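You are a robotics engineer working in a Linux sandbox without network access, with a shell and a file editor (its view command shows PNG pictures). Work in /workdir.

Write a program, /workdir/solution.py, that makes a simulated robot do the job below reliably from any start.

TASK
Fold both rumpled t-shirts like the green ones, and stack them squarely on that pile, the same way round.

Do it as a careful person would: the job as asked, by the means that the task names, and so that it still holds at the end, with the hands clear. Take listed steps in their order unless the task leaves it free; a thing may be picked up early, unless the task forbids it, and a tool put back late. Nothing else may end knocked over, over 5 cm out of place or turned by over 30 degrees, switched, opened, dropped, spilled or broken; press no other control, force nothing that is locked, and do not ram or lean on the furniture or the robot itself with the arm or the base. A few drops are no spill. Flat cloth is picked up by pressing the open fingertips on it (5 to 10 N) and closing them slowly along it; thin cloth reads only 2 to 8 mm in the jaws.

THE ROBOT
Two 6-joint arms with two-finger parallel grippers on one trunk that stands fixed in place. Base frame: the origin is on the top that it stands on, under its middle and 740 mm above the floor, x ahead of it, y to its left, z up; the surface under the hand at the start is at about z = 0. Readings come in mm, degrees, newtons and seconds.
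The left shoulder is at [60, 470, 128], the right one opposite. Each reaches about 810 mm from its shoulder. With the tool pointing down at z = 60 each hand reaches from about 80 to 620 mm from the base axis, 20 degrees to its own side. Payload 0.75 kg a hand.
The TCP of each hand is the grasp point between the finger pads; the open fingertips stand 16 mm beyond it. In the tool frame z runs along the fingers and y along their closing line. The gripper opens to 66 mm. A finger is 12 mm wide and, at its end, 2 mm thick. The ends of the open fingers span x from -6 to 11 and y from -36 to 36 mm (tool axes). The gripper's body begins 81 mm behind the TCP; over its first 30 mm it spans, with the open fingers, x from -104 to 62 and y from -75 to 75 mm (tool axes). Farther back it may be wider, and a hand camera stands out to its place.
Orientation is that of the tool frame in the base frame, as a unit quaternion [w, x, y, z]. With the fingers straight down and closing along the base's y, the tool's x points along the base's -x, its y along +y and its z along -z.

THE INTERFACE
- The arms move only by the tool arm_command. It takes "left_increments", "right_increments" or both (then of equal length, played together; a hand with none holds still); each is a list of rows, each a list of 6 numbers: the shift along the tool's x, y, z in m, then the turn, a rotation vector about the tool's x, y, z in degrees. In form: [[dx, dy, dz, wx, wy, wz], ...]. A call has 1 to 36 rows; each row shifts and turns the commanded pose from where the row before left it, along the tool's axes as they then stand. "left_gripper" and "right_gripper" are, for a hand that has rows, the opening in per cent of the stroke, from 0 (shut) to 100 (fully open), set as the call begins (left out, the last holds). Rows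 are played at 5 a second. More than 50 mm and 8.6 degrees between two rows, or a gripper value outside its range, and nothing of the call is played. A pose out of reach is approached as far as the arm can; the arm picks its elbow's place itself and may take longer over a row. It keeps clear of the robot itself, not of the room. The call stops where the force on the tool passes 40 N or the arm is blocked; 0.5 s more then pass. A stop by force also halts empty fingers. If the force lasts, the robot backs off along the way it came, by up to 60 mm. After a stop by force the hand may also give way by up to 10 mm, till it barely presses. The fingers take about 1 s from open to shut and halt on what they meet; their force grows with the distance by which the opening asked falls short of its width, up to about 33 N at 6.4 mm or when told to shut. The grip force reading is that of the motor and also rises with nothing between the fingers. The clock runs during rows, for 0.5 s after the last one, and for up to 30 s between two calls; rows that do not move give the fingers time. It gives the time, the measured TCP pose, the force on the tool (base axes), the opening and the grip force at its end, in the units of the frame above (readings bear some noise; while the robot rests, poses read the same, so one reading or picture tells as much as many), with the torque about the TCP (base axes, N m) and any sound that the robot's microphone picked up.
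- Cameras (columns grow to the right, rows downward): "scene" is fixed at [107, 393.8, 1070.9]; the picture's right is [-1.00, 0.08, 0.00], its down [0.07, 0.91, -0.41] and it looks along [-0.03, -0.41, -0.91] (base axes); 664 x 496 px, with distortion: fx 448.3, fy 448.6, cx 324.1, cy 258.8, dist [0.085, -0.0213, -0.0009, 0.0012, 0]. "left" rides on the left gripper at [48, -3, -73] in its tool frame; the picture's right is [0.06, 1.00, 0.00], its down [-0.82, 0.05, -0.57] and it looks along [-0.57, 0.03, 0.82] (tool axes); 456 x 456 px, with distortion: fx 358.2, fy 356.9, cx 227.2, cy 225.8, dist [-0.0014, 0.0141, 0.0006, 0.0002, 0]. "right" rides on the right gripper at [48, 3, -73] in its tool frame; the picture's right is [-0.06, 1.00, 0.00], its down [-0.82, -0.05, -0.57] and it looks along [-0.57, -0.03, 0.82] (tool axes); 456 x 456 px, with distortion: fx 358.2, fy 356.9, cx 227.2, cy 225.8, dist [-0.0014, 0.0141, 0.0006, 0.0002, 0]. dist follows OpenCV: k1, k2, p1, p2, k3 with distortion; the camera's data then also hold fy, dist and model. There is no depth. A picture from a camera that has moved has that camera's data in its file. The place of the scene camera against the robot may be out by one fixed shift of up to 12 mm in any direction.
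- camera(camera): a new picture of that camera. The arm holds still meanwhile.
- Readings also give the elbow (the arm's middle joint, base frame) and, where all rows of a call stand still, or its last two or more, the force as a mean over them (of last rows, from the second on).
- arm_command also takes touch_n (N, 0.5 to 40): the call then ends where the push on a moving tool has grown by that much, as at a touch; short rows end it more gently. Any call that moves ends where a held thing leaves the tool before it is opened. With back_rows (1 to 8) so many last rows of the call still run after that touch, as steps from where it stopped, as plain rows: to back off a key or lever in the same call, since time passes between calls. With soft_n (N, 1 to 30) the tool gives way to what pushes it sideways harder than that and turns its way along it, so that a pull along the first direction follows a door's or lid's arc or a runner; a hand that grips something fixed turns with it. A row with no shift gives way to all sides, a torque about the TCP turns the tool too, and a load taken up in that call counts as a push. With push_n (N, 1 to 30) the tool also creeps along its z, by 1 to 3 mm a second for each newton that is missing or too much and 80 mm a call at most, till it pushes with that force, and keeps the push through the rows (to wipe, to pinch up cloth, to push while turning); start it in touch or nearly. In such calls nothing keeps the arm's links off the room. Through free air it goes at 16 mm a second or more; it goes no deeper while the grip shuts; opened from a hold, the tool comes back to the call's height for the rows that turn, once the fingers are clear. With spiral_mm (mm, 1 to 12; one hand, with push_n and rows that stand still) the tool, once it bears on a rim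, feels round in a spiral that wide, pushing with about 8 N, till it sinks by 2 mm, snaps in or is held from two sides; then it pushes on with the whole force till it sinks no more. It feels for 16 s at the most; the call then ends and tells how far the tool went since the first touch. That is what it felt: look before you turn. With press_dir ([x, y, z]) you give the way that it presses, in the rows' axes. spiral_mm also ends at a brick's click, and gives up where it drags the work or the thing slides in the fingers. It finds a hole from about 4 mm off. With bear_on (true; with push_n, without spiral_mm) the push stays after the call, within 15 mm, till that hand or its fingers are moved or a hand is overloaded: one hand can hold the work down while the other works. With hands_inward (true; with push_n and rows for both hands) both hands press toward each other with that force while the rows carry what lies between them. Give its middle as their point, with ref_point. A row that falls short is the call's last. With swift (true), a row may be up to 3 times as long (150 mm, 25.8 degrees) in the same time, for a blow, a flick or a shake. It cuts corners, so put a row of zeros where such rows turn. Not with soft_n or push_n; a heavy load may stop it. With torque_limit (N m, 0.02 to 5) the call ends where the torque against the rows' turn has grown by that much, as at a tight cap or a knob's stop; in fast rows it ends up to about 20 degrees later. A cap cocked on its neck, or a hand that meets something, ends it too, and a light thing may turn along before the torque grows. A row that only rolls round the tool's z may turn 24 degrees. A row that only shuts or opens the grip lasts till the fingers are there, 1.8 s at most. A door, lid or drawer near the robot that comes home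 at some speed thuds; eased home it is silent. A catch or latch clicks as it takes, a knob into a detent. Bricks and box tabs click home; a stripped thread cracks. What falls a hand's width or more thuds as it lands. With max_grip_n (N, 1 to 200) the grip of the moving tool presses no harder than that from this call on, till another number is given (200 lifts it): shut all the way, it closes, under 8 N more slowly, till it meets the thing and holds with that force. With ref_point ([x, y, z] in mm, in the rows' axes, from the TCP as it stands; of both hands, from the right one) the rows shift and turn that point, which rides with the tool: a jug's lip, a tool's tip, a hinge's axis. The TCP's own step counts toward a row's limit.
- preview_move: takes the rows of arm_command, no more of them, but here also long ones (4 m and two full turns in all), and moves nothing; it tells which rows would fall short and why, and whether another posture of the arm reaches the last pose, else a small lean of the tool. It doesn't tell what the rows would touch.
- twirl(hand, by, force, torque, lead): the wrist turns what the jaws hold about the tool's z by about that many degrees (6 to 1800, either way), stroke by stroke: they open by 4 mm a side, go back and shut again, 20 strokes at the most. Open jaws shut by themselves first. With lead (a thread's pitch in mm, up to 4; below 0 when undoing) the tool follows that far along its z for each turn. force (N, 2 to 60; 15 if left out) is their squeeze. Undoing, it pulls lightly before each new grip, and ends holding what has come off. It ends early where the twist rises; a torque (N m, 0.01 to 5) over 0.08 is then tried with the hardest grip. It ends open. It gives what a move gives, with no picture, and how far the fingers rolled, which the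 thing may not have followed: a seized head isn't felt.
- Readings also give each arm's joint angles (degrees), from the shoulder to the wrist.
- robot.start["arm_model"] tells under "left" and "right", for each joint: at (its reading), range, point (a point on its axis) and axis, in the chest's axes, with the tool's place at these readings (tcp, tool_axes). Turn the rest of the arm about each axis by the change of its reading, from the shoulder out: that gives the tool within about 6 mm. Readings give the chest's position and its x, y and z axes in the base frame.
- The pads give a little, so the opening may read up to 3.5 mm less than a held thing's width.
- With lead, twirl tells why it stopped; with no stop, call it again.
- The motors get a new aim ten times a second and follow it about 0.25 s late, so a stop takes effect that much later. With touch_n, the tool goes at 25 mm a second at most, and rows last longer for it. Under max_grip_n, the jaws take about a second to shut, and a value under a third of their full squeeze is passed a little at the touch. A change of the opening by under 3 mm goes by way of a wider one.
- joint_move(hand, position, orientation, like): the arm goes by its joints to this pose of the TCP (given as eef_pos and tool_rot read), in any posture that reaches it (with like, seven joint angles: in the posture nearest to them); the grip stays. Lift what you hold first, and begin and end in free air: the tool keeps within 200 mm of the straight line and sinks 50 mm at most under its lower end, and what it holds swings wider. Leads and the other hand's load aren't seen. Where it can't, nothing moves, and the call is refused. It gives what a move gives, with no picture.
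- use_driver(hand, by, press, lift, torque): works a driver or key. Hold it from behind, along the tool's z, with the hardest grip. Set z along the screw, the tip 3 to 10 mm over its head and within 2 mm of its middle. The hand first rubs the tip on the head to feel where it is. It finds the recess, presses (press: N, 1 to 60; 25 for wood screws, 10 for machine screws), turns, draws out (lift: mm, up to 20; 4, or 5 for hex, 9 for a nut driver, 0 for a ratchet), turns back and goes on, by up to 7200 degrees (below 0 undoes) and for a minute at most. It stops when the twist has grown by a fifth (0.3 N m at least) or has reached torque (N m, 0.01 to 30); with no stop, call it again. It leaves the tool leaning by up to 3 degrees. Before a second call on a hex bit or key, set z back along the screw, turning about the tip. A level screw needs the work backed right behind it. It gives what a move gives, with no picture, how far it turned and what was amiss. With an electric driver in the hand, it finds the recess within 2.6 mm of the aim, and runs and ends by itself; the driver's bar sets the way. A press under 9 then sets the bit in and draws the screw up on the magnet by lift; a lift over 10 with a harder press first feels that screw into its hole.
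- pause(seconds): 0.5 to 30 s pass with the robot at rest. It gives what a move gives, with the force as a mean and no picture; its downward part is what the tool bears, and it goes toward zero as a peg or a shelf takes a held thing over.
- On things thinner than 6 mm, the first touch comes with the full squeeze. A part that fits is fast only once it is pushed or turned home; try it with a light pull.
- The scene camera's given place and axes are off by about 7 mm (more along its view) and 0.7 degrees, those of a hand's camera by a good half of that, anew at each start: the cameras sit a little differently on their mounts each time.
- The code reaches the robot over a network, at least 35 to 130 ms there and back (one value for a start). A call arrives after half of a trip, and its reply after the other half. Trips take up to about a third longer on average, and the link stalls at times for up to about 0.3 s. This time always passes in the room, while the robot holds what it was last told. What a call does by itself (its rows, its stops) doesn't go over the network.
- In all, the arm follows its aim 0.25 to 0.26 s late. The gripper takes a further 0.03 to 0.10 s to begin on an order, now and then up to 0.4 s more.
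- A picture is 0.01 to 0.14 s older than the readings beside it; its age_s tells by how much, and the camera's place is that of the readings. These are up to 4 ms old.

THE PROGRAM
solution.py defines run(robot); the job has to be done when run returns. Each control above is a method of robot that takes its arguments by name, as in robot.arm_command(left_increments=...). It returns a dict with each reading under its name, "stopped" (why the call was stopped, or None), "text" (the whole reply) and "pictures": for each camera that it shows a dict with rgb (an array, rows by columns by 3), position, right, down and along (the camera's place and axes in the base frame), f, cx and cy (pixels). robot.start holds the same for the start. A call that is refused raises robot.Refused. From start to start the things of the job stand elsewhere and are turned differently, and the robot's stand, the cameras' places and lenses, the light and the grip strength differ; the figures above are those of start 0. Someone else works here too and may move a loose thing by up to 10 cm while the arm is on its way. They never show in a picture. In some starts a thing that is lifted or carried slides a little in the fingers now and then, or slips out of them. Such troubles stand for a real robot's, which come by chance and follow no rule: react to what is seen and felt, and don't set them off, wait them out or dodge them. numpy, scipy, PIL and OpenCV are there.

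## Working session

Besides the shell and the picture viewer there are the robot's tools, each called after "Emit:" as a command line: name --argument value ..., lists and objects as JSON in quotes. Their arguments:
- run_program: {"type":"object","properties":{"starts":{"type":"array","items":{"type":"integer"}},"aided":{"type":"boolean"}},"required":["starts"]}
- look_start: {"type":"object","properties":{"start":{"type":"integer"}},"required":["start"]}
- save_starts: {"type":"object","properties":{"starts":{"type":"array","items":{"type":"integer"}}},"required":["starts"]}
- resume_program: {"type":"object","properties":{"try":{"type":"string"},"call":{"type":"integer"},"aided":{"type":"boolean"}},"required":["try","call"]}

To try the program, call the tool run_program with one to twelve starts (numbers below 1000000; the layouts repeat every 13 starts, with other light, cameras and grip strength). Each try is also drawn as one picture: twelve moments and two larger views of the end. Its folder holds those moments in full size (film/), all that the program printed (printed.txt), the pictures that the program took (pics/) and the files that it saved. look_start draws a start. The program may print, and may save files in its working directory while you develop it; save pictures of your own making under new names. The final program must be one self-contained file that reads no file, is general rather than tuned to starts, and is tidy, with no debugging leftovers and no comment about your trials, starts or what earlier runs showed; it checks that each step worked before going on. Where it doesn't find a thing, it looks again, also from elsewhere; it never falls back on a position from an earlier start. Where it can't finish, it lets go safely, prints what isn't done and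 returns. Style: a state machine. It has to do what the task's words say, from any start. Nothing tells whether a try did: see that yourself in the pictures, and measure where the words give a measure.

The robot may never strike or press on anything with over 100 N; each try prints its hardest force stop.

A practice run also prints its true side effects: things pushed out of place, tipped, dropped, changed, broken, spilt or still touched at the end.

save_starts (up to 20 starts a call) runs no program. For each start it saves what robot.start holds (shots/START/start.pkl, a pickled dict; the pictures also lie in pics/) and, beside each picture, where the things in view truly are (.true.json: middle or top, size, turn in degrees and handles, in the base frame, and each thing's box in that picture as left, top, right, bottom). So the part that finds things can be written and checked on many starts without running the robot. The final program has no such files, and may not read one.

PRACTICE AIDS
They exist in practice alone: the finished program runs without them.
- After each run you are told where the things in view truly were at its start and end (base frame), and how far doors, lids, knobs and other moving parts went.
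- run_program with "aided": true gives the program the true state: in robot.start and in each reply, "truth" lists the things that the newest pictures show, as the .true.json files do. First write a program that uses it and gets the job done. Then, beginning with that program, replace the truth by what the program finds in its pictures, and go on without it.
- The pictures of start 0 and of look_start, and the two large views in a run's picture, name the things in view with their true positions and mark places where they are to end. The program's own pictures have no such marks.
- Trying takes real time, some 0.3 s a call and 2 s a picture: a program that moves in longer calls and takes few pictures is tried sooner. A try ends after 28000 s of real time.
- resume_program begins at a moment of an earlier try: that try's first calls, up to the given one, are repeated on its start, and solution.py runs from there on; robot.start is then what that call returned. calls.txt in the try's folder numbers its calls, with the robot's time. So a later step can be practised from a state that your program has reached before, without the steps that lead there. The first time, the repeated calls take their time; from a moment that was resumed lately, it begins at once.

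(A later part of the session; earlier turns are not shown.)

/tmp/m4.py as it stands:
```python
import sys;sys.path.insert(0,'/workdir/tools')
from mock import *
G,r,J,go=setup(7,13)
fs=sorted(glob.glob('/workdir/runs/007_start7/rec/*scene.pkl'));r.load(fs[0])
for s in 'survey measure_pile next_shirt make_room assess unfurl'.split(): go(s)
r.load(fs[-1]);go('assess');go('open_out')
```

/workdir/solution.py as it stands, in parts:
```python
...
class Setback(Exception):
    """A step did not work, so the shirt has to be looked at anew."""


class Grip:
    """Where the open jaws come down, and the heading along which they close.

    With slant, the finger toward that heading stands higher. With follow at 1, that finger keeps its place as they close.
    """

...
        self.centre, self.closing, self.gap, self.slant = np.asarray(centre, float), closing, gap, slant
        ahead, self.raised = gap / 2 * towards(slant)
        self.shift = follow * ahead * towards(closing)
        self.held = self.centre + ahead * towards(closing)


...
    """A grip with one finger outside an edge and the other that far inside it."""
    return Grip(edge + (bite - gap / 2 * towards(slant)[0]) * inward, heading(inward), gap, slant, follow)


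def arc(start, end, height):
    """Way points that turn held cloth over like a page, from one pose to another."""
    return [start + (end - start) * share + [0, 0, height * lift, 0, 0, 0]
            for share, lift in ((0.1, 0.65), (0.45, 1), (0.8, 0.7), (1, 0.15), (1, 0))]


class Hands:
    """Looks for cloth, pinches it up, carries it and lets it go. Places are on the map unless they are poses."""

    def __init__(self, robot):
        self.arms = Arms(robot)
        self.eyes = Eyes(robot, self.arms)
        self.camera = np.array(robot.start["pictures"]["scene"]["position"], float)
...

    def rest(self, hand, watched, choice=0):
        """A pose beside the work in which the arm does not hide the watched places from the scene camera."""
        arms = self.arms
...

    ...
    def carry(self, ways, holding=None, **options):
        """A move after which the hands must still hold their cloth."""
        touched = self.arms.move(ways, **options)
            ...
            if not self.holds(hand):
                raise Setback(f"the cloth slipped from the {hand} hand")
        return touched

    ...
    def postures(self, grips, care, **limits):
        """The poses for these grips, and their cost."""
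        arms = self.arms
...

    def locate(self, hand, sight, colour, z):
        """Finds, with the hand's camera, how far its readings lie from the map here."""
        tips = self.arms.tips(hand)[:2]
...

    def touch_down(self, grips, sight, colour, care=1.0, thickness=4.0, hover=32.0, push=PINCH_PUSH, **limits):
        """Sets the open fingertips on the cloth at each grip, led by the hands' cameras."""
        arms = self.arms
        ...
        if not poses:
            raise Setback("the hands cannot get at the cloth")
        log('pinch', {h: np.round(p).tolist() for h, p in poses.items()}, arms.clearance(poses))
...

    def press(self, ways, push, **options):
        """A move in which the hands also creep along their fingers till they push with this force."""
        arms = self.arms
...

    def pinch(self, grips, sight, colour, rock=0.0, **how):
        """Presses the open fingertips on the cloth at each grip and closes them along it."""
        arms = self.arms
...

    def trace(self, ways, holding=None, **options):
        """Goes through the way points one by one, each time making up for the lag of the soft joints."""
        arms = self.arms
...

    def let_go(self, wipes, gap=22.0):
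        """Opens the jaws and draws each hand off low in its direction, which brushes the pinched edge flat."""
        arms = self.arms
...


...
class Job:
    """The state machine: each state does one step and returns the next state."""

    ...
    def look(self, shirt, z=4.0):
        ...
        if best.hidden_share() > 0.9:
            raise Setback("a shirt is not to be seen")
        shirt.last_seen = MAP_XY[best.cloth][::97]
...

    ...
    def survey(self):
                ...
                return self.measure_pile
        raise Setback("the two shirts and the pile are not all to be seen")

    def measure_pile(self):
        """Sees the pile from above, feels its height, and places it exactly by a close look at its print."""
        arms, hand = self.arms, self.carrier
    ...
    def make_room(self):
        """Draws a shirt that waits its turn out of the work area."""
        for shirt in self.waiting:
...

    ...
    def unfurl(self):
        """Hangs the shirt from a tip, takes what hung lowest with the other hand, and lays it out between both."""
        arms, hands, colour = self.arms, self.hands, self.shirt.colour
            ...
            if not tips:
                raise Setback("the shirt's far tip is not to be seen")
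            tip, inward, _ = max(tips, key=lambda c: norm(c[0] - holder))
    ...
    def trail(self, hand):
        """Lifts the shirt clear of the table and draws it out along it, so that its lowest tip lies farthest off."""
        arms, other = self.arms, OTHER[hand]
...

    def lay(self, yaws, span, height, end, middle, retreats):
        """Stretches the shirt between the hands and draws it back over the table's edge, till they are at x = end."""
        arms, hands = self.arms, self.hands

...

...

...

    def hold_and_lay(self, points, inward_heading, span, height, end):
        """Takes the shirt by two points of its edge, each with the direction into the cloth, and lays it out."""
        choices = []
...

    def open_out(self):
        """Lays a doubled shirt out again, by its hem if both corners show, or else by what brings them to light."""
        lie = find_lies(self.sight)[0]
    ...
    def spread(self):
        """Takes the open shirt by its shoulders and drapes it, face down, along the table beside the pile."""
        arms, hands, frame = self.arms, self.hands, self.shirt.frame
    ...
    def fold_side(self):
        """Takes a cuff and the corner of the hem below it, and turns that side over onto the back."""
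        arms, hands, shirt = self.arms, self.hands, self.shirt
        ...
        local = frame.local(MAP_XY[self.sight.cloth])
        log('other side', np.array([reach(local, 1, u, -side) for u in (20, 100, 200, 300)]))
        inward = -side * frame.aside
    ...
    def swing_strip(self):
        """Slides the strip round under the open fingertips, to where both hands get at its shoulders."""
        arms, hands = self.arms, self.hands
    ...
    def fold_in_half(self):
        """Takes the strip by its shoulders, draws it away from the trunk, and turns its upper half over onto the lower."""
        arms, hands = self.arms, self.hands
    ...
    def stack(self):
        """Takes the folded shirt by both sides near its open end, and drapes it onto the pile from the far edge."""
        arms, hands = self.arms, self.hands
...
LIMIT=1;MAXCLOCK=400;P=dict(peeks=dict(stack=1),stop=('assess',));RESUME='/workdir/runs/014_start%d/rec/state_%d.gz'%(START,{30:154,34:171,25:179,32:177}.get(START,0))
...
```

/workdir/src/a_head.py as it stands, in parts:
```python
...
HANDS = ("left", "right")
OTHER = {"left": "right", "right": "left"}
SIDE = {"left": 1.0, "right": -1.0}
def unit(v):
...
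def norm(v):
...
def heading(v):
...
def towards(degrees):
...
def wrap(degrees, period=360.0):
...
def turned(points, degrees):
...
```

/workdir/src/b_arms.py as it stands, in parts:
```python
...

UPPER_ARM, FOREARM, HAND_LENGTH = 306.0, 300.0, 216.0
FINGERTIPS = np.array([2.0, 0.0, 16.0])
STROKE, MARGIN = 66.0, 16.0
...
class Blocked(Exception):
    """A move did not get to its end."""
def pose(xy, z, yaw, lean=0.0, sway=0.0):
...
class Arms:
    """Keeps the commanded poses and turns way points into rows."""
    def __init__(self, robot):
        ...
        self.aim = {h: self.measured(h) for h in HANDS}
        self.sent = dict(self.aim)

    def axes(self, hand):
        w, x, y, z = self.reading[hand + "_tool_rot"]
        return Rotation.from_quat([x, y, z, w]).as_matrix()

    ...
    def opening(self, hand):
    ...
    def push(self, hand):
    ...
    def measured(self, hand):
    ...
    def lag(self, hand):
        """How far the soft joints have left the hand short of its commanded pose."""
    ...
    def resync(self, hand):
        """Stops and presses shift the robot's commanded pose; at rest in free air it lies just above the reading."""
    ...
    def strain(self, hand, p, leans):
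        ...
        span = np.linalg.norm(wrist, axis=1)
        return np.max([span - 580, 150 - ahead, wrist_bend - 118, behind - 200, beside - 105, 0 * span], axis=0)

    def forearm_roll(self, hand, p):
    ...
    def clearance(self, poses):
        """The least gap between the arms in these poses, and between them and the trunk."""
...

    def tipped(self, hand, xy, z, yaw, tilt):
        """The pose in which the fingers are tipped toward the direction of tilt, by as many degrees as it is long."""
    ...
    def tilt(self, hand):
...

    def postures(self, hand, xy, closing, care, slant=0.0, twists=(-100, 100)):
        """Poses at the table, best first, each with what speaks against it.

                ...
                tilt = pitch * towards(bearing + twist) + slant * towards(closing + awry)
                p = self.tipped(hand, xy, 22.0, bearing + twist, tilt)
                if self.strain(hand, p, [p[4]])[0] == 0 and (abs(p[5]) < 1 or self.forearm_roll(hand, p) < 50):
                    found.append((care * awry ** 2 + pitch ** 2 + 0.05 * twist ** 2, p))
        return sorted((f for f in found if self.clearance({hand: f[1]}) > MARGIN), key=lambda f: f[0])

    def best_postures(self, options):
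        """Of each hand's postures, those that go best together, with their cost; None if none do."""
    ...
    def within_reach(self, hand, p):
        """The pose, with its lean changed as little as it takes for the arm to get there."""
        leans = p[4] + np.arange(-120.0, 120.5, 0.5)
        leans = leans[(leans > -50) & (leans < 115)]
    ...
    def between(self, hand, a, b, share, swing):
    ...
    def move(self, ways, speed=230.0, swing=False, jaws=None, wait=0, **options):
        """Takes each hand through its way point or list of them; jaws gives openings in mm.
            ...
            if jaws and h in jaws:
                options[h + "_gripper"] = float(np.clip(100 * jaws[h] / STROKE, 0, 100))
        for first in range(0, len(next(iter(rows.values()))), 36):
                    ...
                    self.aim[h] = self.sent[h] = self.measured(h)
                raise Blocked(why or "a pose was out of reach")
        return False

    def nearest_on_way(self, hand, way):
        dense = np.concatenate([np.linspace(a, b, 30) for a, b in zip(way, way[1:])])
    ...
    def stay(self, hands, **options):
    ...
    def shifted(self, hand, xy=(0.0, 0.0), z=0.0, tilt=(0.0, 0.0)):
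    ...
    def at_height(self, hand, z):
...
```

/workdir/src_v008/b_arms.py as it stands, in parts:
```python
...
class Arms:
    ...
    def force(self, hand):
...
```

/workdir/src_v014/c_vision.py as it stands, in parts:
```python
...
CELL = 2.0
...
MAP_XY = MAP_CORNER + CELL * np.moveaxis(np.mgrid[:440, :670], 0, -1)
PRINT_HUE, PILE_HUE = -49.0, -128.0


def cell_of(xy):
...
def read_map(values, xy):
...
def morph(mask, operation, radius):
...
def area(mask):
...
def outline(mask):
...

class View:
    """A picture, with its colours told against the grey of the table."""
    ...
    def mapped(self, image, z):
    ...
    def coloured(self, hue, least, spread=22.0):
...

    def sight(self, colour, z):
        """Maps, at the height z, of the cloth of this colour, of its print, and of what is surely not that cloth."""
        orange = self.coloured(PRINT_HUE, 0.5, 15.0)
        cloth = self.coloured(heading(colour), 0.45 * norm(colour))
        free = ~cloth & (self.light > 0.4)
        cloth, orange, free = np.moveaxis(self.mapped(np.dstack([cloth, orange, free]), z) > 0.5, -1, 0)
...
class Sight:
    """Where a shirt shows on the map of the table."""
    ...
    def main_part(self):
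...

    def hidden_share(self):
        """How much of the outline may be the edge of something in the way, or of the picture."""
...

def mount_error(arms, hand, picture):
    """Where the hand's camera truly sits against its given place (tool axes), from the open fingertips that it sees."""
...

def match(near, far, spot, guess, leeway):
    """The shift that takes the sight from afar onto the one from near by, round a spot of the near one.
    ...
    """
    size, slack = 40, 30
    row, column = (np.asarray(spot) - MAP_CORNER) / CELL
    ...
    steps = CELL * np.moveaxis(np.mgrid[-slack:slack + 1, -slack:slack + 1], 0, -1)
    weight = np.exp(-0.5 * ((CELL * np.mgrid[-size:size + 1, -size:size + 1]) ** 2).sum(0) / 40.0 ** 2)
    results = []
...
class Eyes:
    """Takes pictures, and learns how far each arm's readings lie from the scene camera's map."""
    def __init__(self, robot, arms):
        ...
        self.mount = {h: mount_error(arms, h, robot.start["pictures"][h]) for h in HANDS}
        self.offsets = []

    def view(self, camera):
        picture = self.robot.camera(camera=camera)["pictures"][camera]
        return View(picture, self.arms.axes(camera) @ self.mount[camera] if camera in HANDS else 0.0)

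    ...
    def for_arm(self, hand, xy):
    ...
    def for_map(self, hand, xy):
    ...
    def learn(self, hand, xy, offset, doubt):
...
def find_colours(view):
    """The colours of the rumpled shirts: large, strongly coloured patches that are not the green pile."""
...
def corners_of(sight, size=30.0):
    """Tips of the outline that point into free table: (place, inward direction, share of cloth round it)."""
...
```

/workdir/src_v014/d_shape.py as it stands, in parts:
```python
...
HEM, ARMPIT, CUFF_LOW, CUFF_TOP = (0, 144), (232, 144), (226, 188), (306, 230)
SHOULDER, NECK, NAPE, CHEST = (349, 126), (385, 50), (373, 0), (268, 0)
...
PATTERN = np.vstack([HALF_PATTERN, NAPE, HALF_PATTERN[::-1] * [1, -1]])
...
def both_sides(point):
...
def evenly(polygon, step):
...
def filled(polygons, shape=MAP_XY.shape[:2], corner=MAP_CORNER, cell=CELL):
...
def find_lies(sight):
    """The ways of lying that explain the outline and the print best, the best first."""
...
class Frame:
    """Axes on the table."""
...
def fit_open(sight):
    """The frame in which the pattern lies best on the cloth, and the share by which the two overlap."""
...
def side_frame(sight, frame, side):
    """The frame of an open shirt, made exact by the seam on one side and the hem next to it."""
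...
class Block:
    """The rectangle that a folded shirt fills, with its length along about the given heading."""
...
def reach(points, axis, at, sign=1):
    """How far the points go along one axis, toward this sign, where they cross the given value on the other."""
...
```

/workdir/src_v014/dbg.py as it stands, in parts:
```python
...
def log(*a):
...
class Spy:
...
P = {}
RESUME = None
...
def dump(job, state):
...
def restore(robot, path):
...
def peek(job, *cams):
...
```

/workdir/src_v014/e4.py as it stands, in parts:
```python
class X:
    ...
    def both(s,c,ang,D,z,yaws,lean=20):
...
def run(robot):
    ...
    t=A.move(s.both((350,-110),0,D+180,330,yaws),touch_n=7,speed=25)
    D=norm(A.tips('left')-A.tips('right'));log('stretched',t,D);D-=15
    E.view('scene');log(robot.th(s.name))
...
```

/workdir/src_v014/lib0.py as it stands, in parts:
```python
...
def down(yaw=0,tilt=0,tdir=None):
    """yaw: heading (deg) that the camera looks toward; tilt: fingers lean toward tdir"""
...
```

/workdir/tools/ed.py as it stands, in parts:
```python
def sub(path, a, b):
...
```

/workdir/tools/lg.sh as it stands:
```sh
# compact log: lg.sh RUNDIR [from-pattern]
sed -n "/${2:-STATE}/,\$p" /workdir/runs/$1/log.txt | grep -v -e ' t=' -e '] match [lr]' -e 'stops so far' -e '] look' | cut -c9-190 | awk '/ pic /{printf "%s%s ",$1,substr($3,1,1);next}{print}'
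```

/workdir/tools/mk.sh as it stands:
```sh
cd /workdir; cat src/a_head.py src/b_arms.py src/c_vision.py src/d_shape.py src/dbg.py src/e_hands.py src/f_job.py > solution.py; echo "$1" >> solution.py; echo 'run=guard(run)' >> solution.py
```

View /workdir/pics/m1.png

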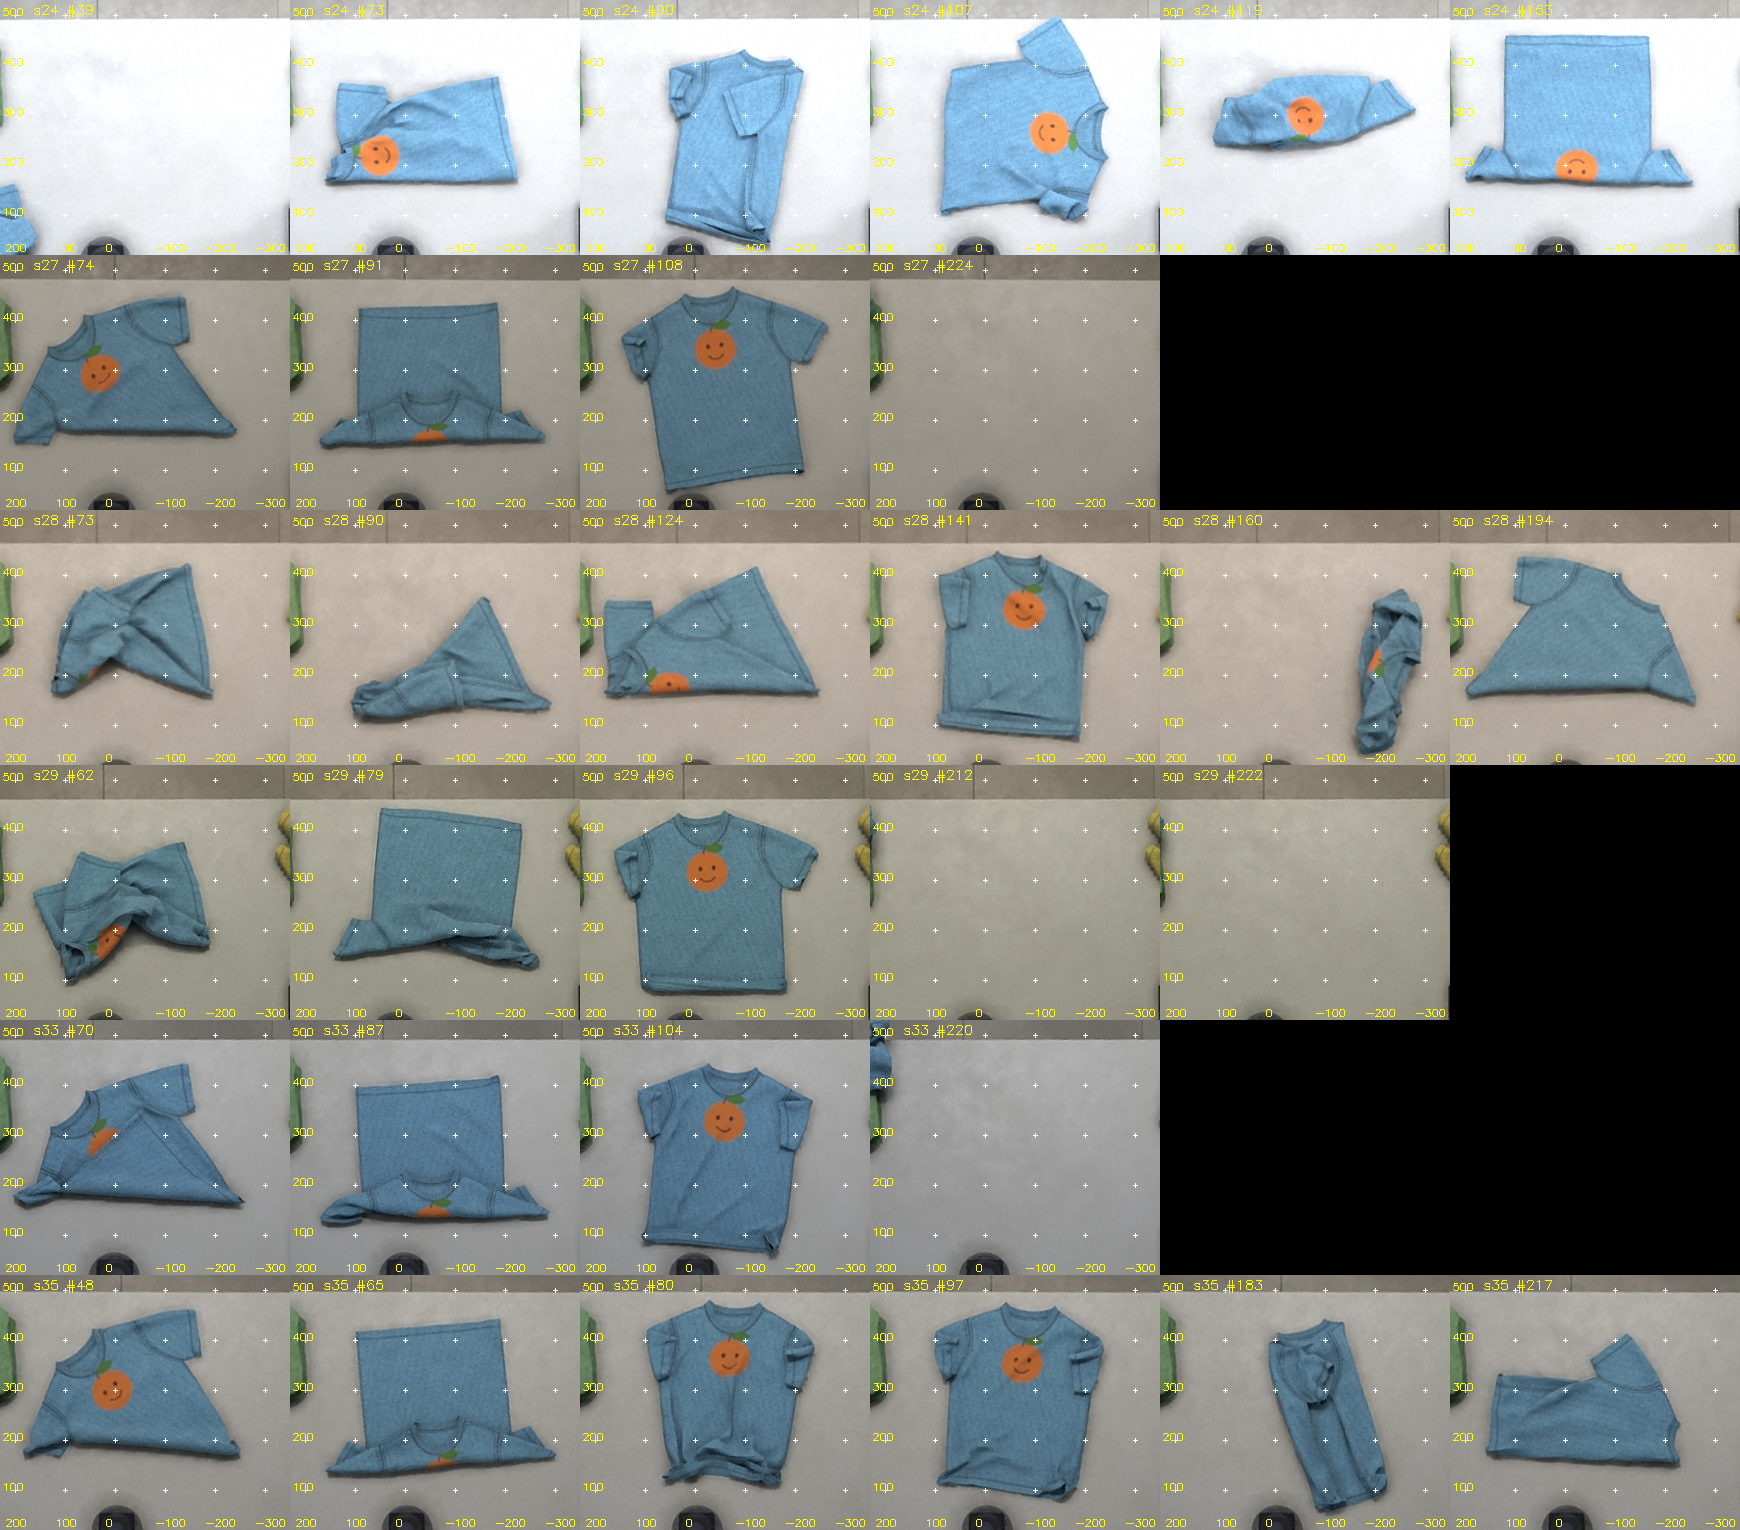

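```bash
cd /workdir && COLS=6 python tools/pk.py 014 fold_in_half '[2,4,6,3,5,7]' 280 '(31,33,35,27)'; for s in 31 33 35 27; do sh tools/lg.sh 014_start$s "STATE fold_in_half" | grep -e contact -e pinch | head -5; done
```

```text
pinch {'left': [385.0, 5.0, 22.0, -72.0, 17.0, -12.0], 'right': [407.0, -101.0, 22.0, -72.0, 8.0, 30.0]} 16.04
#134s #135l #136r contact left miss [-0.5, 1.3] z -4.34 slant 7.19
contact right miss [0.5, -3.5] z -0.95 slant 6.21
#139l #140r pinched left miss [-5.2, 5.9] -5.37 0.0
pinched right miss [-1.3, -7.6] 1.77 2.8
pinch {'left': [372.0, -25.0, 22.0, -74.0, 17.0, -12.0], 'right': [423.0, -130.0, 22.0, -74.0, 7.0, 30.0]} 23.96
#176s #177l #178r contact left miss [-0.4, 2.2] z 6.29 slant 6.91
contact right miss [3.1, -7.7] z -5.34 slant 6.87
#181l #182r pinched left miss [-7.7, 2.6] 9.67 3.8
pinched right miss [7.1, -8.3] -9.93 1.9
pinch {'left': [362.0, -10.0, 22.0, -73.0, 27.0, -15.0], 'right': [404.0, -121.0, 22.0, 107.0, 8.0, 30.0]} 22.5
#169s #170l #171r contact left miss [-1.0, -1.4] z 8.46 slant 6.22
contact right miss [-1.0, -2.0] z 8.27 slant 5.82
#174l #175r pinched left miss [-5.9, -0.4] 12.14 3.0
pinched right miss [-2.1, -4.0] 11.87 1.5
pinch {'left': [380.0, 2.0, 22.0, -72.0, 17.0, -12.0], 'right': [422.0, -120.0, 22.0, -72.0, 3.0, 21.0]} 17.52
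#180s #181l #182r contact left miss [-1.5, 0.8] z -2.02 slant 7.1
contact right miss [2.6, -3.9] z -4.67 slant 6.76
#185l #186r pinched left miss [-8.7, 3.9] 0.15 2.5
pinched right miss [2.2, -5.8] -2.89 3.5
```

View /workdir/pics/m1.png

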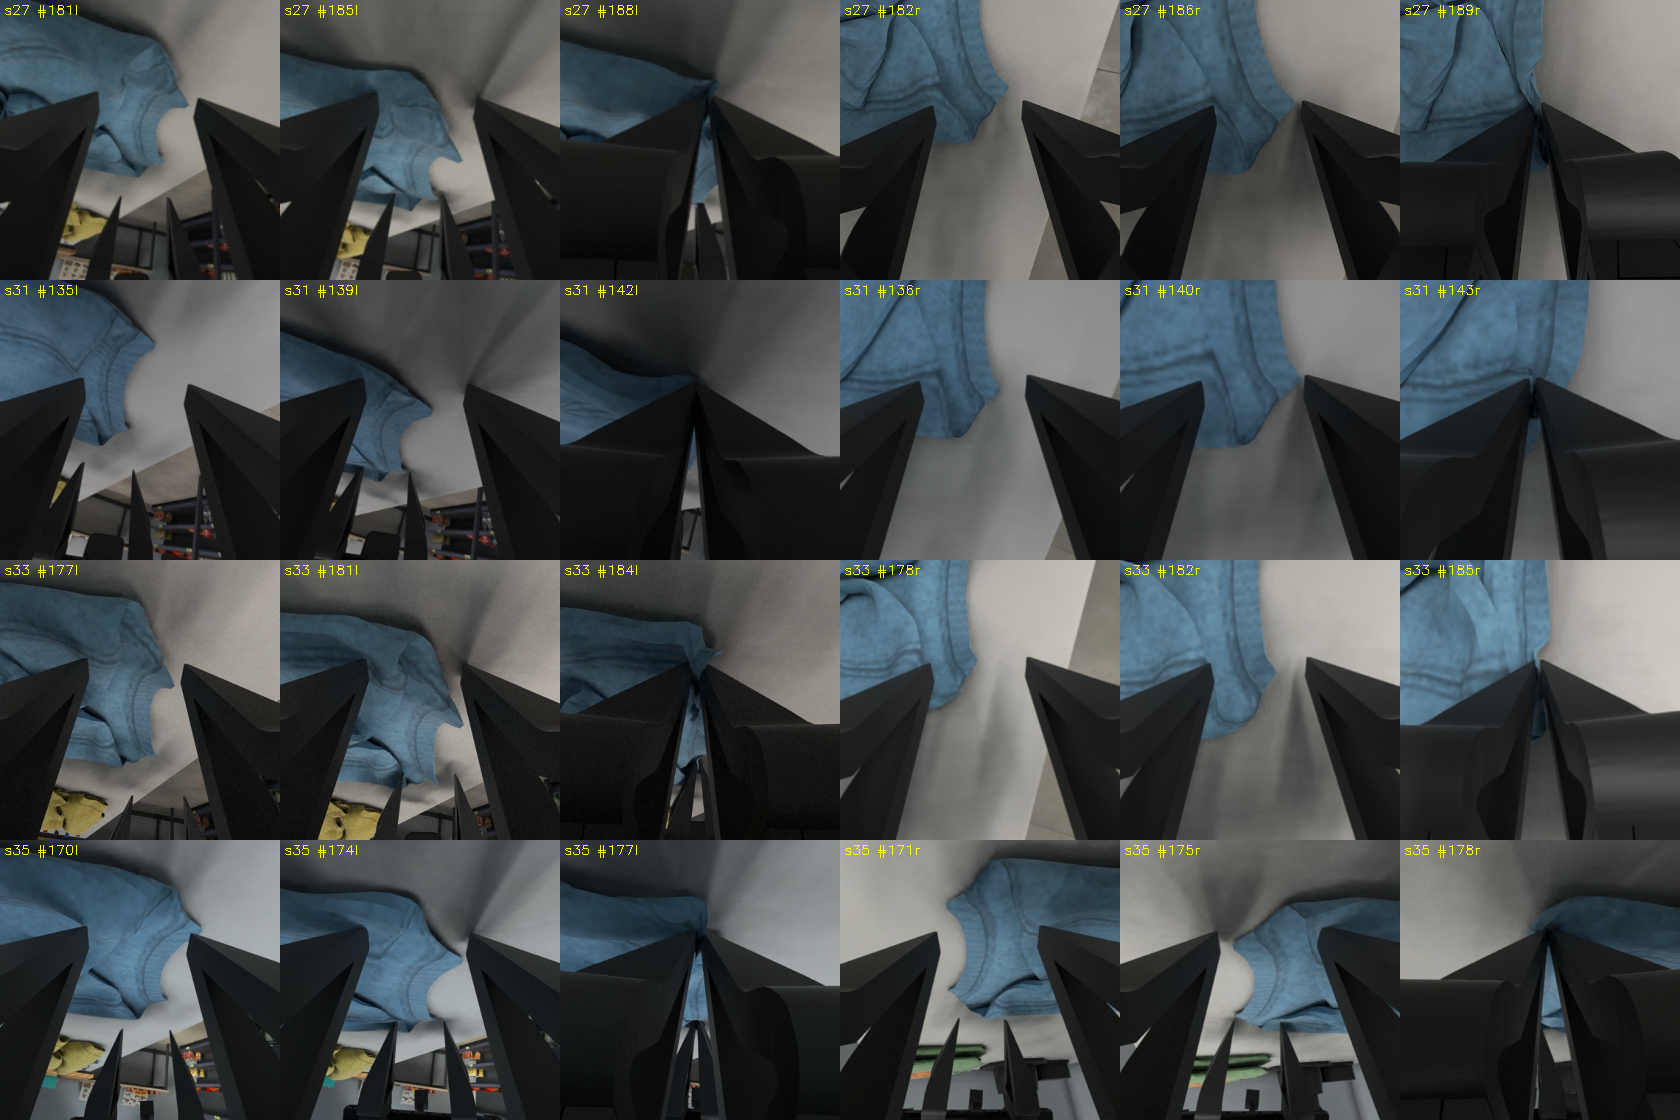

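```bash
cd /workdir && cat > /tmp/e.py <<'E'
exec(open('/workdir/tools/ed.py').read())
# ---- arms
sub('b_arms.py','UPPER_ARM, FOREARM, HAND_LENGTH = 306.0, 300.0, 216.0','UPPER_ARM, FOREARM, HAND_LENGTH, FULL_REACH = 306.0, 300.0, 216.0, 800.0')
sub('b_arms.py','''        self.sent = dict(self.aim)

''','''        self.sent = dict(self.aim)
        self.jaws = {h: STROKE for h in HANDS}
        self.obstacle = None

''')
sub('b_arms.py','''        return np.max([span - 580, 150 - ahead, wrist_bend - 118, behind - 200, beside - 105, 0 * span], axis=0)
''','''        # A straight wrist cannot steer the hand, so the fingers always point lower than the forearm.
        droop = np.degrees(np.arcsin(np.clip((wrist - elbow)[:, 2] / FOREARM, -1, 1)) - np.arcsin(fingers[:, 2]))
        return np.max([span - 580, 150 - ahead, wrist_bend - 118, 5 * (13 - droop), behind - 200, beside - 105, 0 * span], axis=0)
''')
sub('b_arms.py','''    def tipped(self''','''    def crowding(self, hand, p):
        """How deep the hand in this pose would be in the obstacle."""
        balls = self.balls(hand, p)
        return max(0.0, np.max(balls[:, 3] - self.obstacle.distance(balls[:, :3]))) if self.obstacle else 0.0

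    def nearest_hand(self, xy):
        return min(HANDS, key=lambda h: self.radius(h, xy))

    def tipped(self''')
sub('b_arms.py','def postures(self, hand, xy, closing, care, slant=0.0, twists=(-100, 100)):\n        """Poses at the table,','def postures(self, hand, xy, level, closing, care, slant, twists=(-100, 100)):\n        """Poses at this place,')
sub('b_arms.py','p = self.tipped(hand, xy, 22.0, bearing + twist, tilt)','p = self.tipped(hand, xy, level + 22.0, bearing + twist, tilt)')
sub('b_arms.py','''                    found.append((care * awry ** 2 + pitch ** 2 + 0.05 * twist ** 2, p))
''','''                    crowding = self.crowding(hand, p - [0, 0, 15, 0, 0, 0])
                    found.append((care * awry ** 2 + pitch ** 2 + 0.05 * twist ** 2 + 8 * crowding ** 2, p))
''')
sub('b_arms.py','''        leans = p[4] + np.arange''','''        out = p[:3] - self.shoulder[hand]
        p = p - np.r_[unit(out[:2]) * max(0.0, norm(out) - FULL_REACH), 0, 0, 0, 0]
        leans = p[4] + np.arange''')
sub('b_arms.py','''            shortfalls = re.findall(r"short by ([\\d.]+) mm and ([\\d.]+) degrees", self.reading["text"])
            if why or any(float(amount) > 20 for shortfall in shortfalls for amount in shortfall):
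''','''            shortfalls = re.findall(r"(\\w+) hand out of reach.*?short by ([\\d.]+) mm and ([\\d.]+) deg", self.reading["text"])
            if why or any(max(float(mm), float(degrees)) > 20 for _, mm, degrees in shortfalls):
''')
sub('b_arms.py','''                raise Blocked(why or "a pose was out of reach")
''','''                raise Blocked(why or "a pose was out of reach")
            for hand, _, _ in shortfalls:
                self.resync(hand)
''')
sub('b_arms.py','''                options[h + "_gripper"]''','''                self.jaws[h] = jaws[h]
                options[h + "_gripper"]''')
# ---- vision
between('c_vision.py','    def hidden_share','def mount_error','''    def hidden_share(self, ignored=False):
        """How much of the outline may be the edge of something in the way."""
        if area(self.cloth) < 3000:
            return 1.0
        unknown = morph(~(self.cloth | self.free | ignored), cv2.MORPH_OPEN, 8)
        return float(np.mean(read_map(morph(unknown, cv2.MORPH_DILATE, 6), outline(self.cloth))))

    def has_moved_since(self, before):
        near = morph(before.cloth, cv2.MORPH_DILATE, 60)
        return area(morph(self.cloth & before.free & near, cv2.MORPH_OPEN, 6)) > 1200

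    def patched(self, where, other, shift):
        """This sight, with one part of it taken from another that lies off by the shift."""
        def patch(name):
            return np.where(where, ndimage.shift(getattr(other, name), -shift / CELL, order=0), getattr(self, name))
        return Sight(patch("cloth"), patch("printed"), patch("free"))


''')
sub('c_vision.py','''    def sight(self, colour, z):''','''    def print_centre(self, colour, z):
        """The middle of the round print on cloth of this colour, from as much of its rim as shows; or None."""
        printed = ndimage.binary_fill_holes(self.sight(colour, z).printed)
        if area(printed) < 2500:
            return None
        rim = outline(printed)
        rim = rim[read_map(morph(self.mapped(self.cloth(colour), z) > 0.5, cv2.MORPH_DILATE, 6), rim)]
        start = np.r_[MAP_XY[printed].mean(axis=0), np.sqrt(area(printed) / np.pi)]
        return optimize.least_squares(lambda v: np.r_[np.linalg.norm(rim - v[:2], axis=1) - v[2], 0.1 * (v - start)],
                                      start, loss="soft_l1").x[:2]

    def cloth(self, colour):
        return self.coloured(heading(colour), 0.45 * norm(colour))

    def sight(self, colour, z):''')
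sub('c_vision.py','        cloth = self.coloured(heading(colour), 0.45 * norm(colour))\n','        cloth = self.cloth(colour)\n')
sub('c_vision.py','def match(near, far, spot, guess, leeway):','def match(near, far, spot, guess, leeway, radius=40.0):')
sub('c_vision.py','size, slack = 40, 30','size, slack = int(2 * radius / CELL), 30')
sub('c_vision.py','.sum(0) / 40.0 ** 2)','.sum(0) / radius ** 2)')
sub('c_vision.py','''        self.offsets = []
''','''        self.offsets = []
        scene = View(robot.start["pictures"]["scene"])
        self.scene_camera = scene.position
        self.off_scene = morph(scene.mapped(np.ones_like(scene.light), 0.0) < 0.5, cv2.MORPH_DILATE, 10)
''')
# ---- shape
open('/workdir/src/d_shape.py','a').write('''

class Pile:
    """The folded green shirts and what has been laid on them, in the readings of the hand next to them.

    Block is their outline in that hand's view from above, and offset is what that view is out by.
    """

    SHIRT_HEIGHT = 27.0

    def __init__(self, hand, block, offset, top):
        self.hand, self.block, self.offset, self.top = hand, block, offset, top
        self.top_colour, self.top_frame = GREEN, block.frame

    def frame(self):
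        return Frame(self.block.frame.origin + self.offset, self.block.frame.angle)

    def corners(self):
        return self.block.corners() + self.offset

    def distance(self, points):
        beyond = np.c_[np.abs(self.frame().local(points[:, :2])) - self.block.size / 2, points[:, 2] - self.top - 10]
        return np.linalg.norm(np.maximum(beyond, 0), axis=1)

    def follow(self, top_frame):
        """Takes the whole pile to have moved as its top shirt has."""
        turn = wrap(top_frame.angle - self.top_frame.angle)
        if norm(top_frame.origin - self.top_frame.origin) > 10 or abs(turn) > 4:
            frame = self.block.frame
            self.block.frame = Frame(top_frame.place(self.top_frame.local(frame.origin)), frame.angle + turn)
            self.top_frame = top_frame

    def add(self, colour, block):
        self.top_colour, self.top_frame = colour, block.frame
        self.top += self.SHIRT_HEIGHT
''')
sub('c_vision.py','PRINT_HUE, PILE_HUE = -49.0, -128.0\n','PRINT_HUE, PILE_HUE = -49.0, -128.0\nGREEN = 0.3 * towards(PILE_HUE)\n')
E
python /tmp/e.py
cat > src/e_hands.py <<'E'


# ---------------------------------------------------------------- handling cloth

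TRAVEL_HEIGHT = 125.0
PINCH_GAP, PINCH_PUSH = 34.0, 6.0


class Setback(Exception):
    """A step did not work, so the shirt has to be looked at anew."""


class Missed(Setback):
    """The cloth was not caught and lies much as it did, so the step may be tried again."""


class Grip:
    """Where the open jaws come down, and the heading along which they close.

    With slant, the finger toward that heading stands higher. With follow at 1, that finger keeps its place as they close.
    """

    def __init__(self, centre, closing, gap=PINCH_GAP, slant=0.0, follow=0.0):
        self.centre, self.closing, self.gap, self.slant = np.asarray(centre, float), closing, gap, slant
        ahead, self.raised = gap / 2 * towards(slant)
        self.shift = follow * ahead * towards(closing)
        self.held = self.centre + ahead * towards(closing)


def edge_grip(edge, inward, bite, gap=PINCH_GAP, slant=0.0, follow=0.0):
    """A grip with one finger outside an edge and the other that far inside it."""
    return Grip(edge + (bite - gap / 2 * towards(slant)[0]) * inward, heading(inward), gap, slant, follow)


def arc(start, end, height):
    """Way points that turn held cloth over like a page, from one pose to another."""
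    return [start + (end - start) * share + [0, 0, height * lift, 0, 0, 0]
            for share, lift in ((0.1, 0.65), (0.45, 1), (0.8, 0.7), (1, 0.15), (1, 0))]


class Hands:
    """Looks for cloth, pinches it up, carries it and lets it go. Places are on the map unless they are poses."""

    def __init__(self, robot):
        self.arms = Arms(robot)
        self.eyes = Eyes(robot, self.arms)
        self.offset = {h: np.zeros(2) for h in HANDS}
        self.floor = {h: 0.0 for h in HANDS}
        self.tried = []

    # -------- looking

    def rest(self, hand, watched, choice=0):
        """A pose beside the work in which the arm does not hide the watched places from the scene camera."""
        arms, camera = self.arms, self.eyes.scene_camera
        rays = np.c_[watched, np.zeros(len(watched))] - camera
        rays /= np.linalg.norm(rays, axis=1)[:, None]
        ranked = []
        for inward in (0, -20, 25, 50, 70):
            bearing = -SIDE[hand] * inward
            p = pose(arms.shoulder[hand][:2] + 320 * towards(bearing), 260 if inward < 0 else 200, bearing)
            if p[1] < 500:
                balls = arms.balls(hand, p)
                gaps = np.linalg.norm(np.cross((balls[:, :3] - camera)[:, None], rays), axis=2) - balls[:, 3:]
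                ranked.append((np.mean(gaps.min(axis=0) < 15) + abs(inward) / 1000, p))
        return sorted(ranked, key=lambda r: r[0])[choice % len(ranked)][1]

    def travel(self, ways, **options):
        """Takes empty hands up from the table and through their way points."""
        arms = self.arms
        arms.move({h: [arms.at_height(h, max(TRAVEL_HEIGHT, arms.aim[h][2])), *way] for h, way in ways.items()},
                  swing=True, speed=400, swift=True, **options)

    def park(self, watched, hands=HANDS, choice=0):
        ways = {h: [self.rest(h, watched, choice)] for h in hands}
        ways = {h: way for h, way in ways.items() if norm(way[0] - self.arms.aim[h]) > 1}
        if ways:
            self.travel(ways, wait=1)
            for h in ways:
                log('   resync', h, self.arms.lag(h))
                self.arms.resync(h)

    def view_from(self, hand, p):
        self.travel({hand: [p]}, wait=2, jaws={hand: STROKE})
        return self.eyes.view(hand)

    def view_of(self, xy):
        """The view of a place on the table by the nearer hand's camera."""
        arms = self.arms
        hand = arms.nearest_hand(xy)
        bearing, radius = arms.bearing(hand, xy), np.clip(arms.radius(hand, xy) - 110, 220, 450)
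        return self.view_from(hand, pose(arms.shoulder[hand][:2] + radius * towards(bearing), 270.0, bearing))

    def scene_views(self, watched):
        for choice in range(4):
            self.park(watched, choice=choice)
            yield self.eyes.view("scene")

    def hand_views(self):
        for hand, inward in itertools.product(HANDS, (85, 55, 25, 0)):
            yield self.view_of(self.arms.shoulder[hand][:2] + 380 * towards(-SIDE[hand] * inward))

    def look(self, colour, watched, z):
        """The cloth as the scene camera sees it with the arms out of the way; the hands' cameras add what it misses."""
        off_scene = self.eyes.off_scene
        best, hidden = None, 0.9
        for tries, view in enumerate(self.scene_views(watched)):
            sight = view.sight(colour, z).main_part()
            if sight.hidden_share(off_scene) < hidden:
                best, hidden = sight, sight.hidden_share(off_scene)
            log('look', area(sight.cloth), sight.hidden_share(off_scene))
            if hidden < 0.12 + 0.06 * tries:
                break
        if best is None:
            best = max((view.sight(colour, z).main_part() for view in self.hand_views()), key=lambda s: area(s.cloth))
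            if area(best.cloth) < 8000:
                raise Setback("a shirt is not to be seen")
            return best
        cut_off = MAP_XY[best.cloth & off_scene]
        if len(cut_off) > 40:
            spot = cut_off.mean(axis=0)
            near = self.view_of(spot).sight(colour, z)
            shift, agreement = match(near, best, spot, np.zeros(2), 50.0, 130.0)
            log('patched', spot, shift, agreement)
            best = best.patched(off_scene, near, shift).main_part()
        return best

    def locate(self, hand, sight, colour, z):
        """Finds, with the hand's camera, how far its readings lie from the map here."""
        tips = self.arms.tips(hand)[:2]
        guess, doubt = self.eyes.offset(hand, tips)
        offset, agreement = match(self.eyes.view(hand).sight(colour, z), sight, tips, guess, doubt + 6)
        log('match', hand, tips, 'guess', guess, 'got', offset, agreement)
        if agreement > 0.88 and norm(offset - guess) < 3 * doubt + 15:
            self.eyes.learn(hand, tips, offset, 5.0)
            return offset
        return guess

    # -------- taking hold

    def holds(self, hand):
        return self.arms.jaws[hand] == 0 and 0.8 < self.arms.opening(hand) < 25

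    def held_at(self, hand):
        return self.arms.tips(hand)[:2] - self.offset[hand]

    def postures(self, grips, care, level=0.0, **limits):
        """The poses for these grips, and their cost."""
        arms = self.arms
        return arms.best_postures({h: arms.postures(h, self.eyes.for_arm(h, g.centre), level, g.closing, care, g.slant, **limits)
                                   for h, g in grips.items()})

    def press(self, ways, push, **options):
        """A move in which the hands also creep along their fingers till they push with this force."""
        arms = self.arms
        arms.move(ways, push_n=push, **options)
        for h in ways:
            fingers = arms.axes(h)[:, 2]
            crept = np.r_[fingers * (fingers @ (arms.tips(h) - arms.sent[h][:3]) + 1.5), 0, 0, 0]
            arms.sent[h], arms.aim[h] = arms.sent[h] + crept, arms.aim[h] + crept

    def touch_down(self, grips, sight, colour, care=1.0, level=0.0, thickness=4.0, hover=32.0, push=PINCH_PUSH, **limits):
        """Sets the open fingertips on the cloth at each grip, led by the hands' cameras."""
        arms = self.arms
        self.tried += [grip.centre for grip in grips.values()]
        poses, _ = self.postures(grips, care, level, **limits)
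        if not poses:
            raise Setback("the hands cannot get at the cloth")
        log('pinch', {h: np.round(p).tolist() for h, p in poses.items()}, arms.clearance(poses))
        ways = {}
        for h, p in poses.items():
            heights = level + hover + grips[h].raised + np.array([45, 15, 0])
            ways[h] = [pose(p, z, *p[3:]) for z in (max(TRAVEL_HEIGHT, heights[0]), *heights)]
        self.travel(ways, jaws={h: g.gap for h, g in grips.items()})
        if self.eyes.view("scene").sight(colour, level + thickness).has_moved_since(sight):
            raise Missed("the shirt has been moved")
        for h, grip in grips.items():
            self.offset[h] = self.locate(h, sight, colour, level + thickness)
            step = grip.centre - self.held_at(h)
            low = level + max(thickness - grip.raised, grip.raised) + 8
            ways[h] = [arms.shifted(h, step, down) + np.r_[0, 0, 0, arms.lag(h)[3:]] for down in (-5, low - arms.tips(h)[2])]
        arms.move(ways, speed=120)
        misses = {h: g.centre - self.held_at(h) for h, g in grips.items()}
        self.press({h: arms.shifted(h, np.clip(miss, -6, 6)) for h, miss in misses.items()}, push, wait=3 + int(thickness / 4))
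        too_light = {h: arms.aim[h] for h in grips if arms.push(h) < 0.6 * push}
        if too_light and thickness < 20:
            self.press(too_light, push, wait=2)
        for h in grips: log('contact', h, 'miss', grips[h].centre - self.held_at(h), 'z', arms.tips(h)[2] - grips[h].raised, 'F', arms.push(h))
        if P.get('peek'): peek(self, *grips)

    def pinch(self, grips, sight, colour, rock=0.0, **how):
        """Presses the open fingertips on the cloth at each grip and closes them along it."""
        arms = self.arms
        self.touch_down(grips, sight, colour, **how)
        ease = {h: np.clip((arms.push(h) - 15) / 3, -1.5, 3) for h in grips}
        arms.move({h: arms.shifted(h, g.shift, ease[h], rock * towards(g.closing)) for h, g in grips.items()},
                  speed=30, wait=3, jaws={h: 0.0 for h in grips})
        for h in grips:
            self.floor[h] = arms.tips(h)[2]
            log('pinched', h, 'miss', grips[h].held - self.held_at(h), arms.tips(h)[2], arms.opening(h))
        if P.get('peek'): peek(self, *grips)
        if not all(self.holds(h) for h in grips):
            self.let_go({h: -2 * g.shift for h, g in grips.items()})
            raise Missed("a hand caught no cloth")

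    # -------- carrying and letting go

    def carry(self, ways, holding=None, **options):
        """A move after which the hands must still hold their cloth."""
        self.arms.move(ways, **options)
        for hand in ways if holding is None else holding:
            if not self.holds(hand):
                raise Setback(f"the cloth slipped from the {hand} hand")

    def trace(self, ways, holding=None, **options):
        """Goes through the way points one by one, each time making up for the lag of the soft joints."""
        arms = self.arms
        for points in zip(*ways.values()):
            lags = {h: arms.lag(h) if arms.tips(h)[2] > self.floor[h] + 3 else pose((0, 0), 10, 0) for h in ways}
            self.carry({h: p + lags[h] for h, p in zip(ways, points)}, holding, **options)
            log('   traced', {h: (p - arms.measured(h)).round().astype(int).tolist() for h, p in zip(ways, points)})
            if P.get('peek', 0) > 1: peek(self, 'scene')

    def let_go(self, wipes, gap=22.0):
        """Opens the jaws and draws each hand off low in its direction, which brushes the pinched edge flat."""
        arms = self.arms
        ways = {h: [arms.measured(h) + np.r_[share * wipe, 0, 0, 0, 0] for share in (0.5, 1)] for h, wipe in wipes.items()}
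        arms.stay(wipes, jaws={h: gap for h in wipes})
        if any(wipe.any() for wipe in wipes.values()):
            self.trace(ways, [], speed=120)
        arms.move({h: arms.shifted(h, 0.2 * wipe, 75) for h, wipe in wipes.items()})

    def set_down(self, place):
        """Lowers what the hands still hold onto the table near this place, and opens them."""
        arms = self.arms
        holding = [h for h in HANDS if self.holds(h)]
        if any(arms.tips(h)[2] > 50 for h in holding):
            self.park([place], [h for h in HANDS if h not in holding])
            step = place - np.mean([arms.aim[h][:2] for h in holding], axis=0)
            step -= np.clip(step, -60, 60)
            rise = max(0.0, 320 - arms.aim[holding[0]][2]) if norm(step) > 120 else 0.0
            arms.move({h: [arms.shifted(h, 0.1 * step, 0.7 * rise), arms.shifted(h, step, rise),
                           arms.shifted(h, step, 50 - arms.aim[h][2]) * [1, 1, 1, 1, 0.4, 0]] for h in holding})
        self.let_go({h: np.zeros(2) for h in HANDS}, gap=45.0)
E
cat > src/f_job.py <<'E'


# ---------------------------------------------------------------- the job
# The shirts are laid out and folded on the free table between the trunk, the pile and the table's front edge.

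MIDDLE = -58.0
NEAR_LIMIT, FAR_LIMIT, BEYOND_EDGE = 116.0, 460.0, 545.0
WORK_AREA = np.array([[60, 190], [500, 190], [500, -330], [60, -330]], float)
HANGING_PLACE, STRIP_PLACE = np.array([290.0, -70.0]), np.array([228.0, -115.0])
BOARD_X, BOARD_HEADING, STRIP_HEADING = 222.0, 85.0, 15.0
MOST_LAYS, MOST_SETBACKS, MOST_REFOLDS = 24, 16, 2


class Shirt:
    def __init__(self, colour, cloth):
        self.colour = colour
        self.last_seen = MAP_XY[cloth][::97]
        self.frame = None
        self.sides_folded = self.lays = self.opened = self.spreads = self.refolds = self.pulls = 0


class Job:
    """The state machine: each state does one step and returns the next state."""

    def __init__(self, robot):
        self.robot = robot
        self.hands = Hands(robot)
        self.arms, self.eyes = self.hands.arms, self.hands.eyes
        self.waiting, self.stacked, self.faults = [], [], []
        self.shirt = self.sight = self.pile = self.pile_seen = None
        self.setbacks = []

    # -------- looking

    def look(self, shirt, z=4.0):
        self.sight = self.hands.look(shirt.colour, shirt.last_seen, z)
        shirt.last_seen = MAP_XY[self.sight.cloth][::97]
        return self.sight

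    def view_pile(self, colour, z):
        """A view from above of the pile, whose top has this colour."""
        hand = self.pile.hand if self.pile else self.arms.nearest_hand(self.pile_seen)
        for _ in range(3):
            view = self.hands.view_from(hand, self.arms.tipped(hand, self.pile_seen - [45.0, 0.0], 300.0, 0.0, (-15.0, 0.0)))
            cloth = view.sight(colour, z).main_part().cloth
            if area(cloth) < 2000:
                raise Setback("the top of the pile is not what it should be")
            centre = MAP_XY[cloth].mean(axis=0)
            if not 18 < norm(centre - self.pile_seen) < 140:
                break
            self.pile_seen = centre
        return view

    def survey(self):
        self.waiting = []
        for view in itertools.chain(self.hands.scene_views(evenly(WORK_AREA, 60.0)), self.hands.hand_views()):
            for colour in find_colours(view):
                if all(abs(wrap(heading(colour) - heading(s.colour))) > 25 for s in self.waiting):
                    self.waiting.append(Shirt(colour, view.sight(colour, 20.0).main_part().cloth))
            green = view.sight(GREEN, 30.0).main_part().cloth
            if area(green) > 2000:
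                self.pile_seen = MAP_XY[green].mean(axis=0)
            if len(self.waiting) >= 2 and self.pile_seen is not None:
                self.waiting = sorted(self.waiting[:2], key=lambda s: s.last_seen[:, 0].mean())
                self.scene_print = self.eyes.view("scene")
                return self.measure_pile
        raise Missed("the two shirts and the pile are not all to be seen")

    def measure_pile(self):
        """Sees the pile from above, feels its height, and places it exactly by a close look at its print."""
        arms, hand = self.arms, self.arms.nearest_hand(self.pile_seen)
        scene, above = self.eyes.view("scene"), self.view_pile(GREEN, 35.0)
        self.hands.travel({hand: [pose(self.pile_seen, 80.0, 0.0)]})
        for _ in range(8):
            top = arms.tips(hand)[2]
            self.hands.press({hand: arms.aim[hand]}, PINCH_PUSH, wait=5)
            if top - arms.tips(hand)[2] < 4:
                break
        top = arms.tips(hand)[2]
        chest = near = above.print_centre(GREEN, top)
        for _ in range(2):
            if near is not None:
                arms.move({hand: [arms.at_height(hand, top + 50), pose(near - [25.0, 0.0], top + 50, 0.0)]})
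                near = self.eyes.view(hand).print_centre(GREEN, top)
        if near is None:
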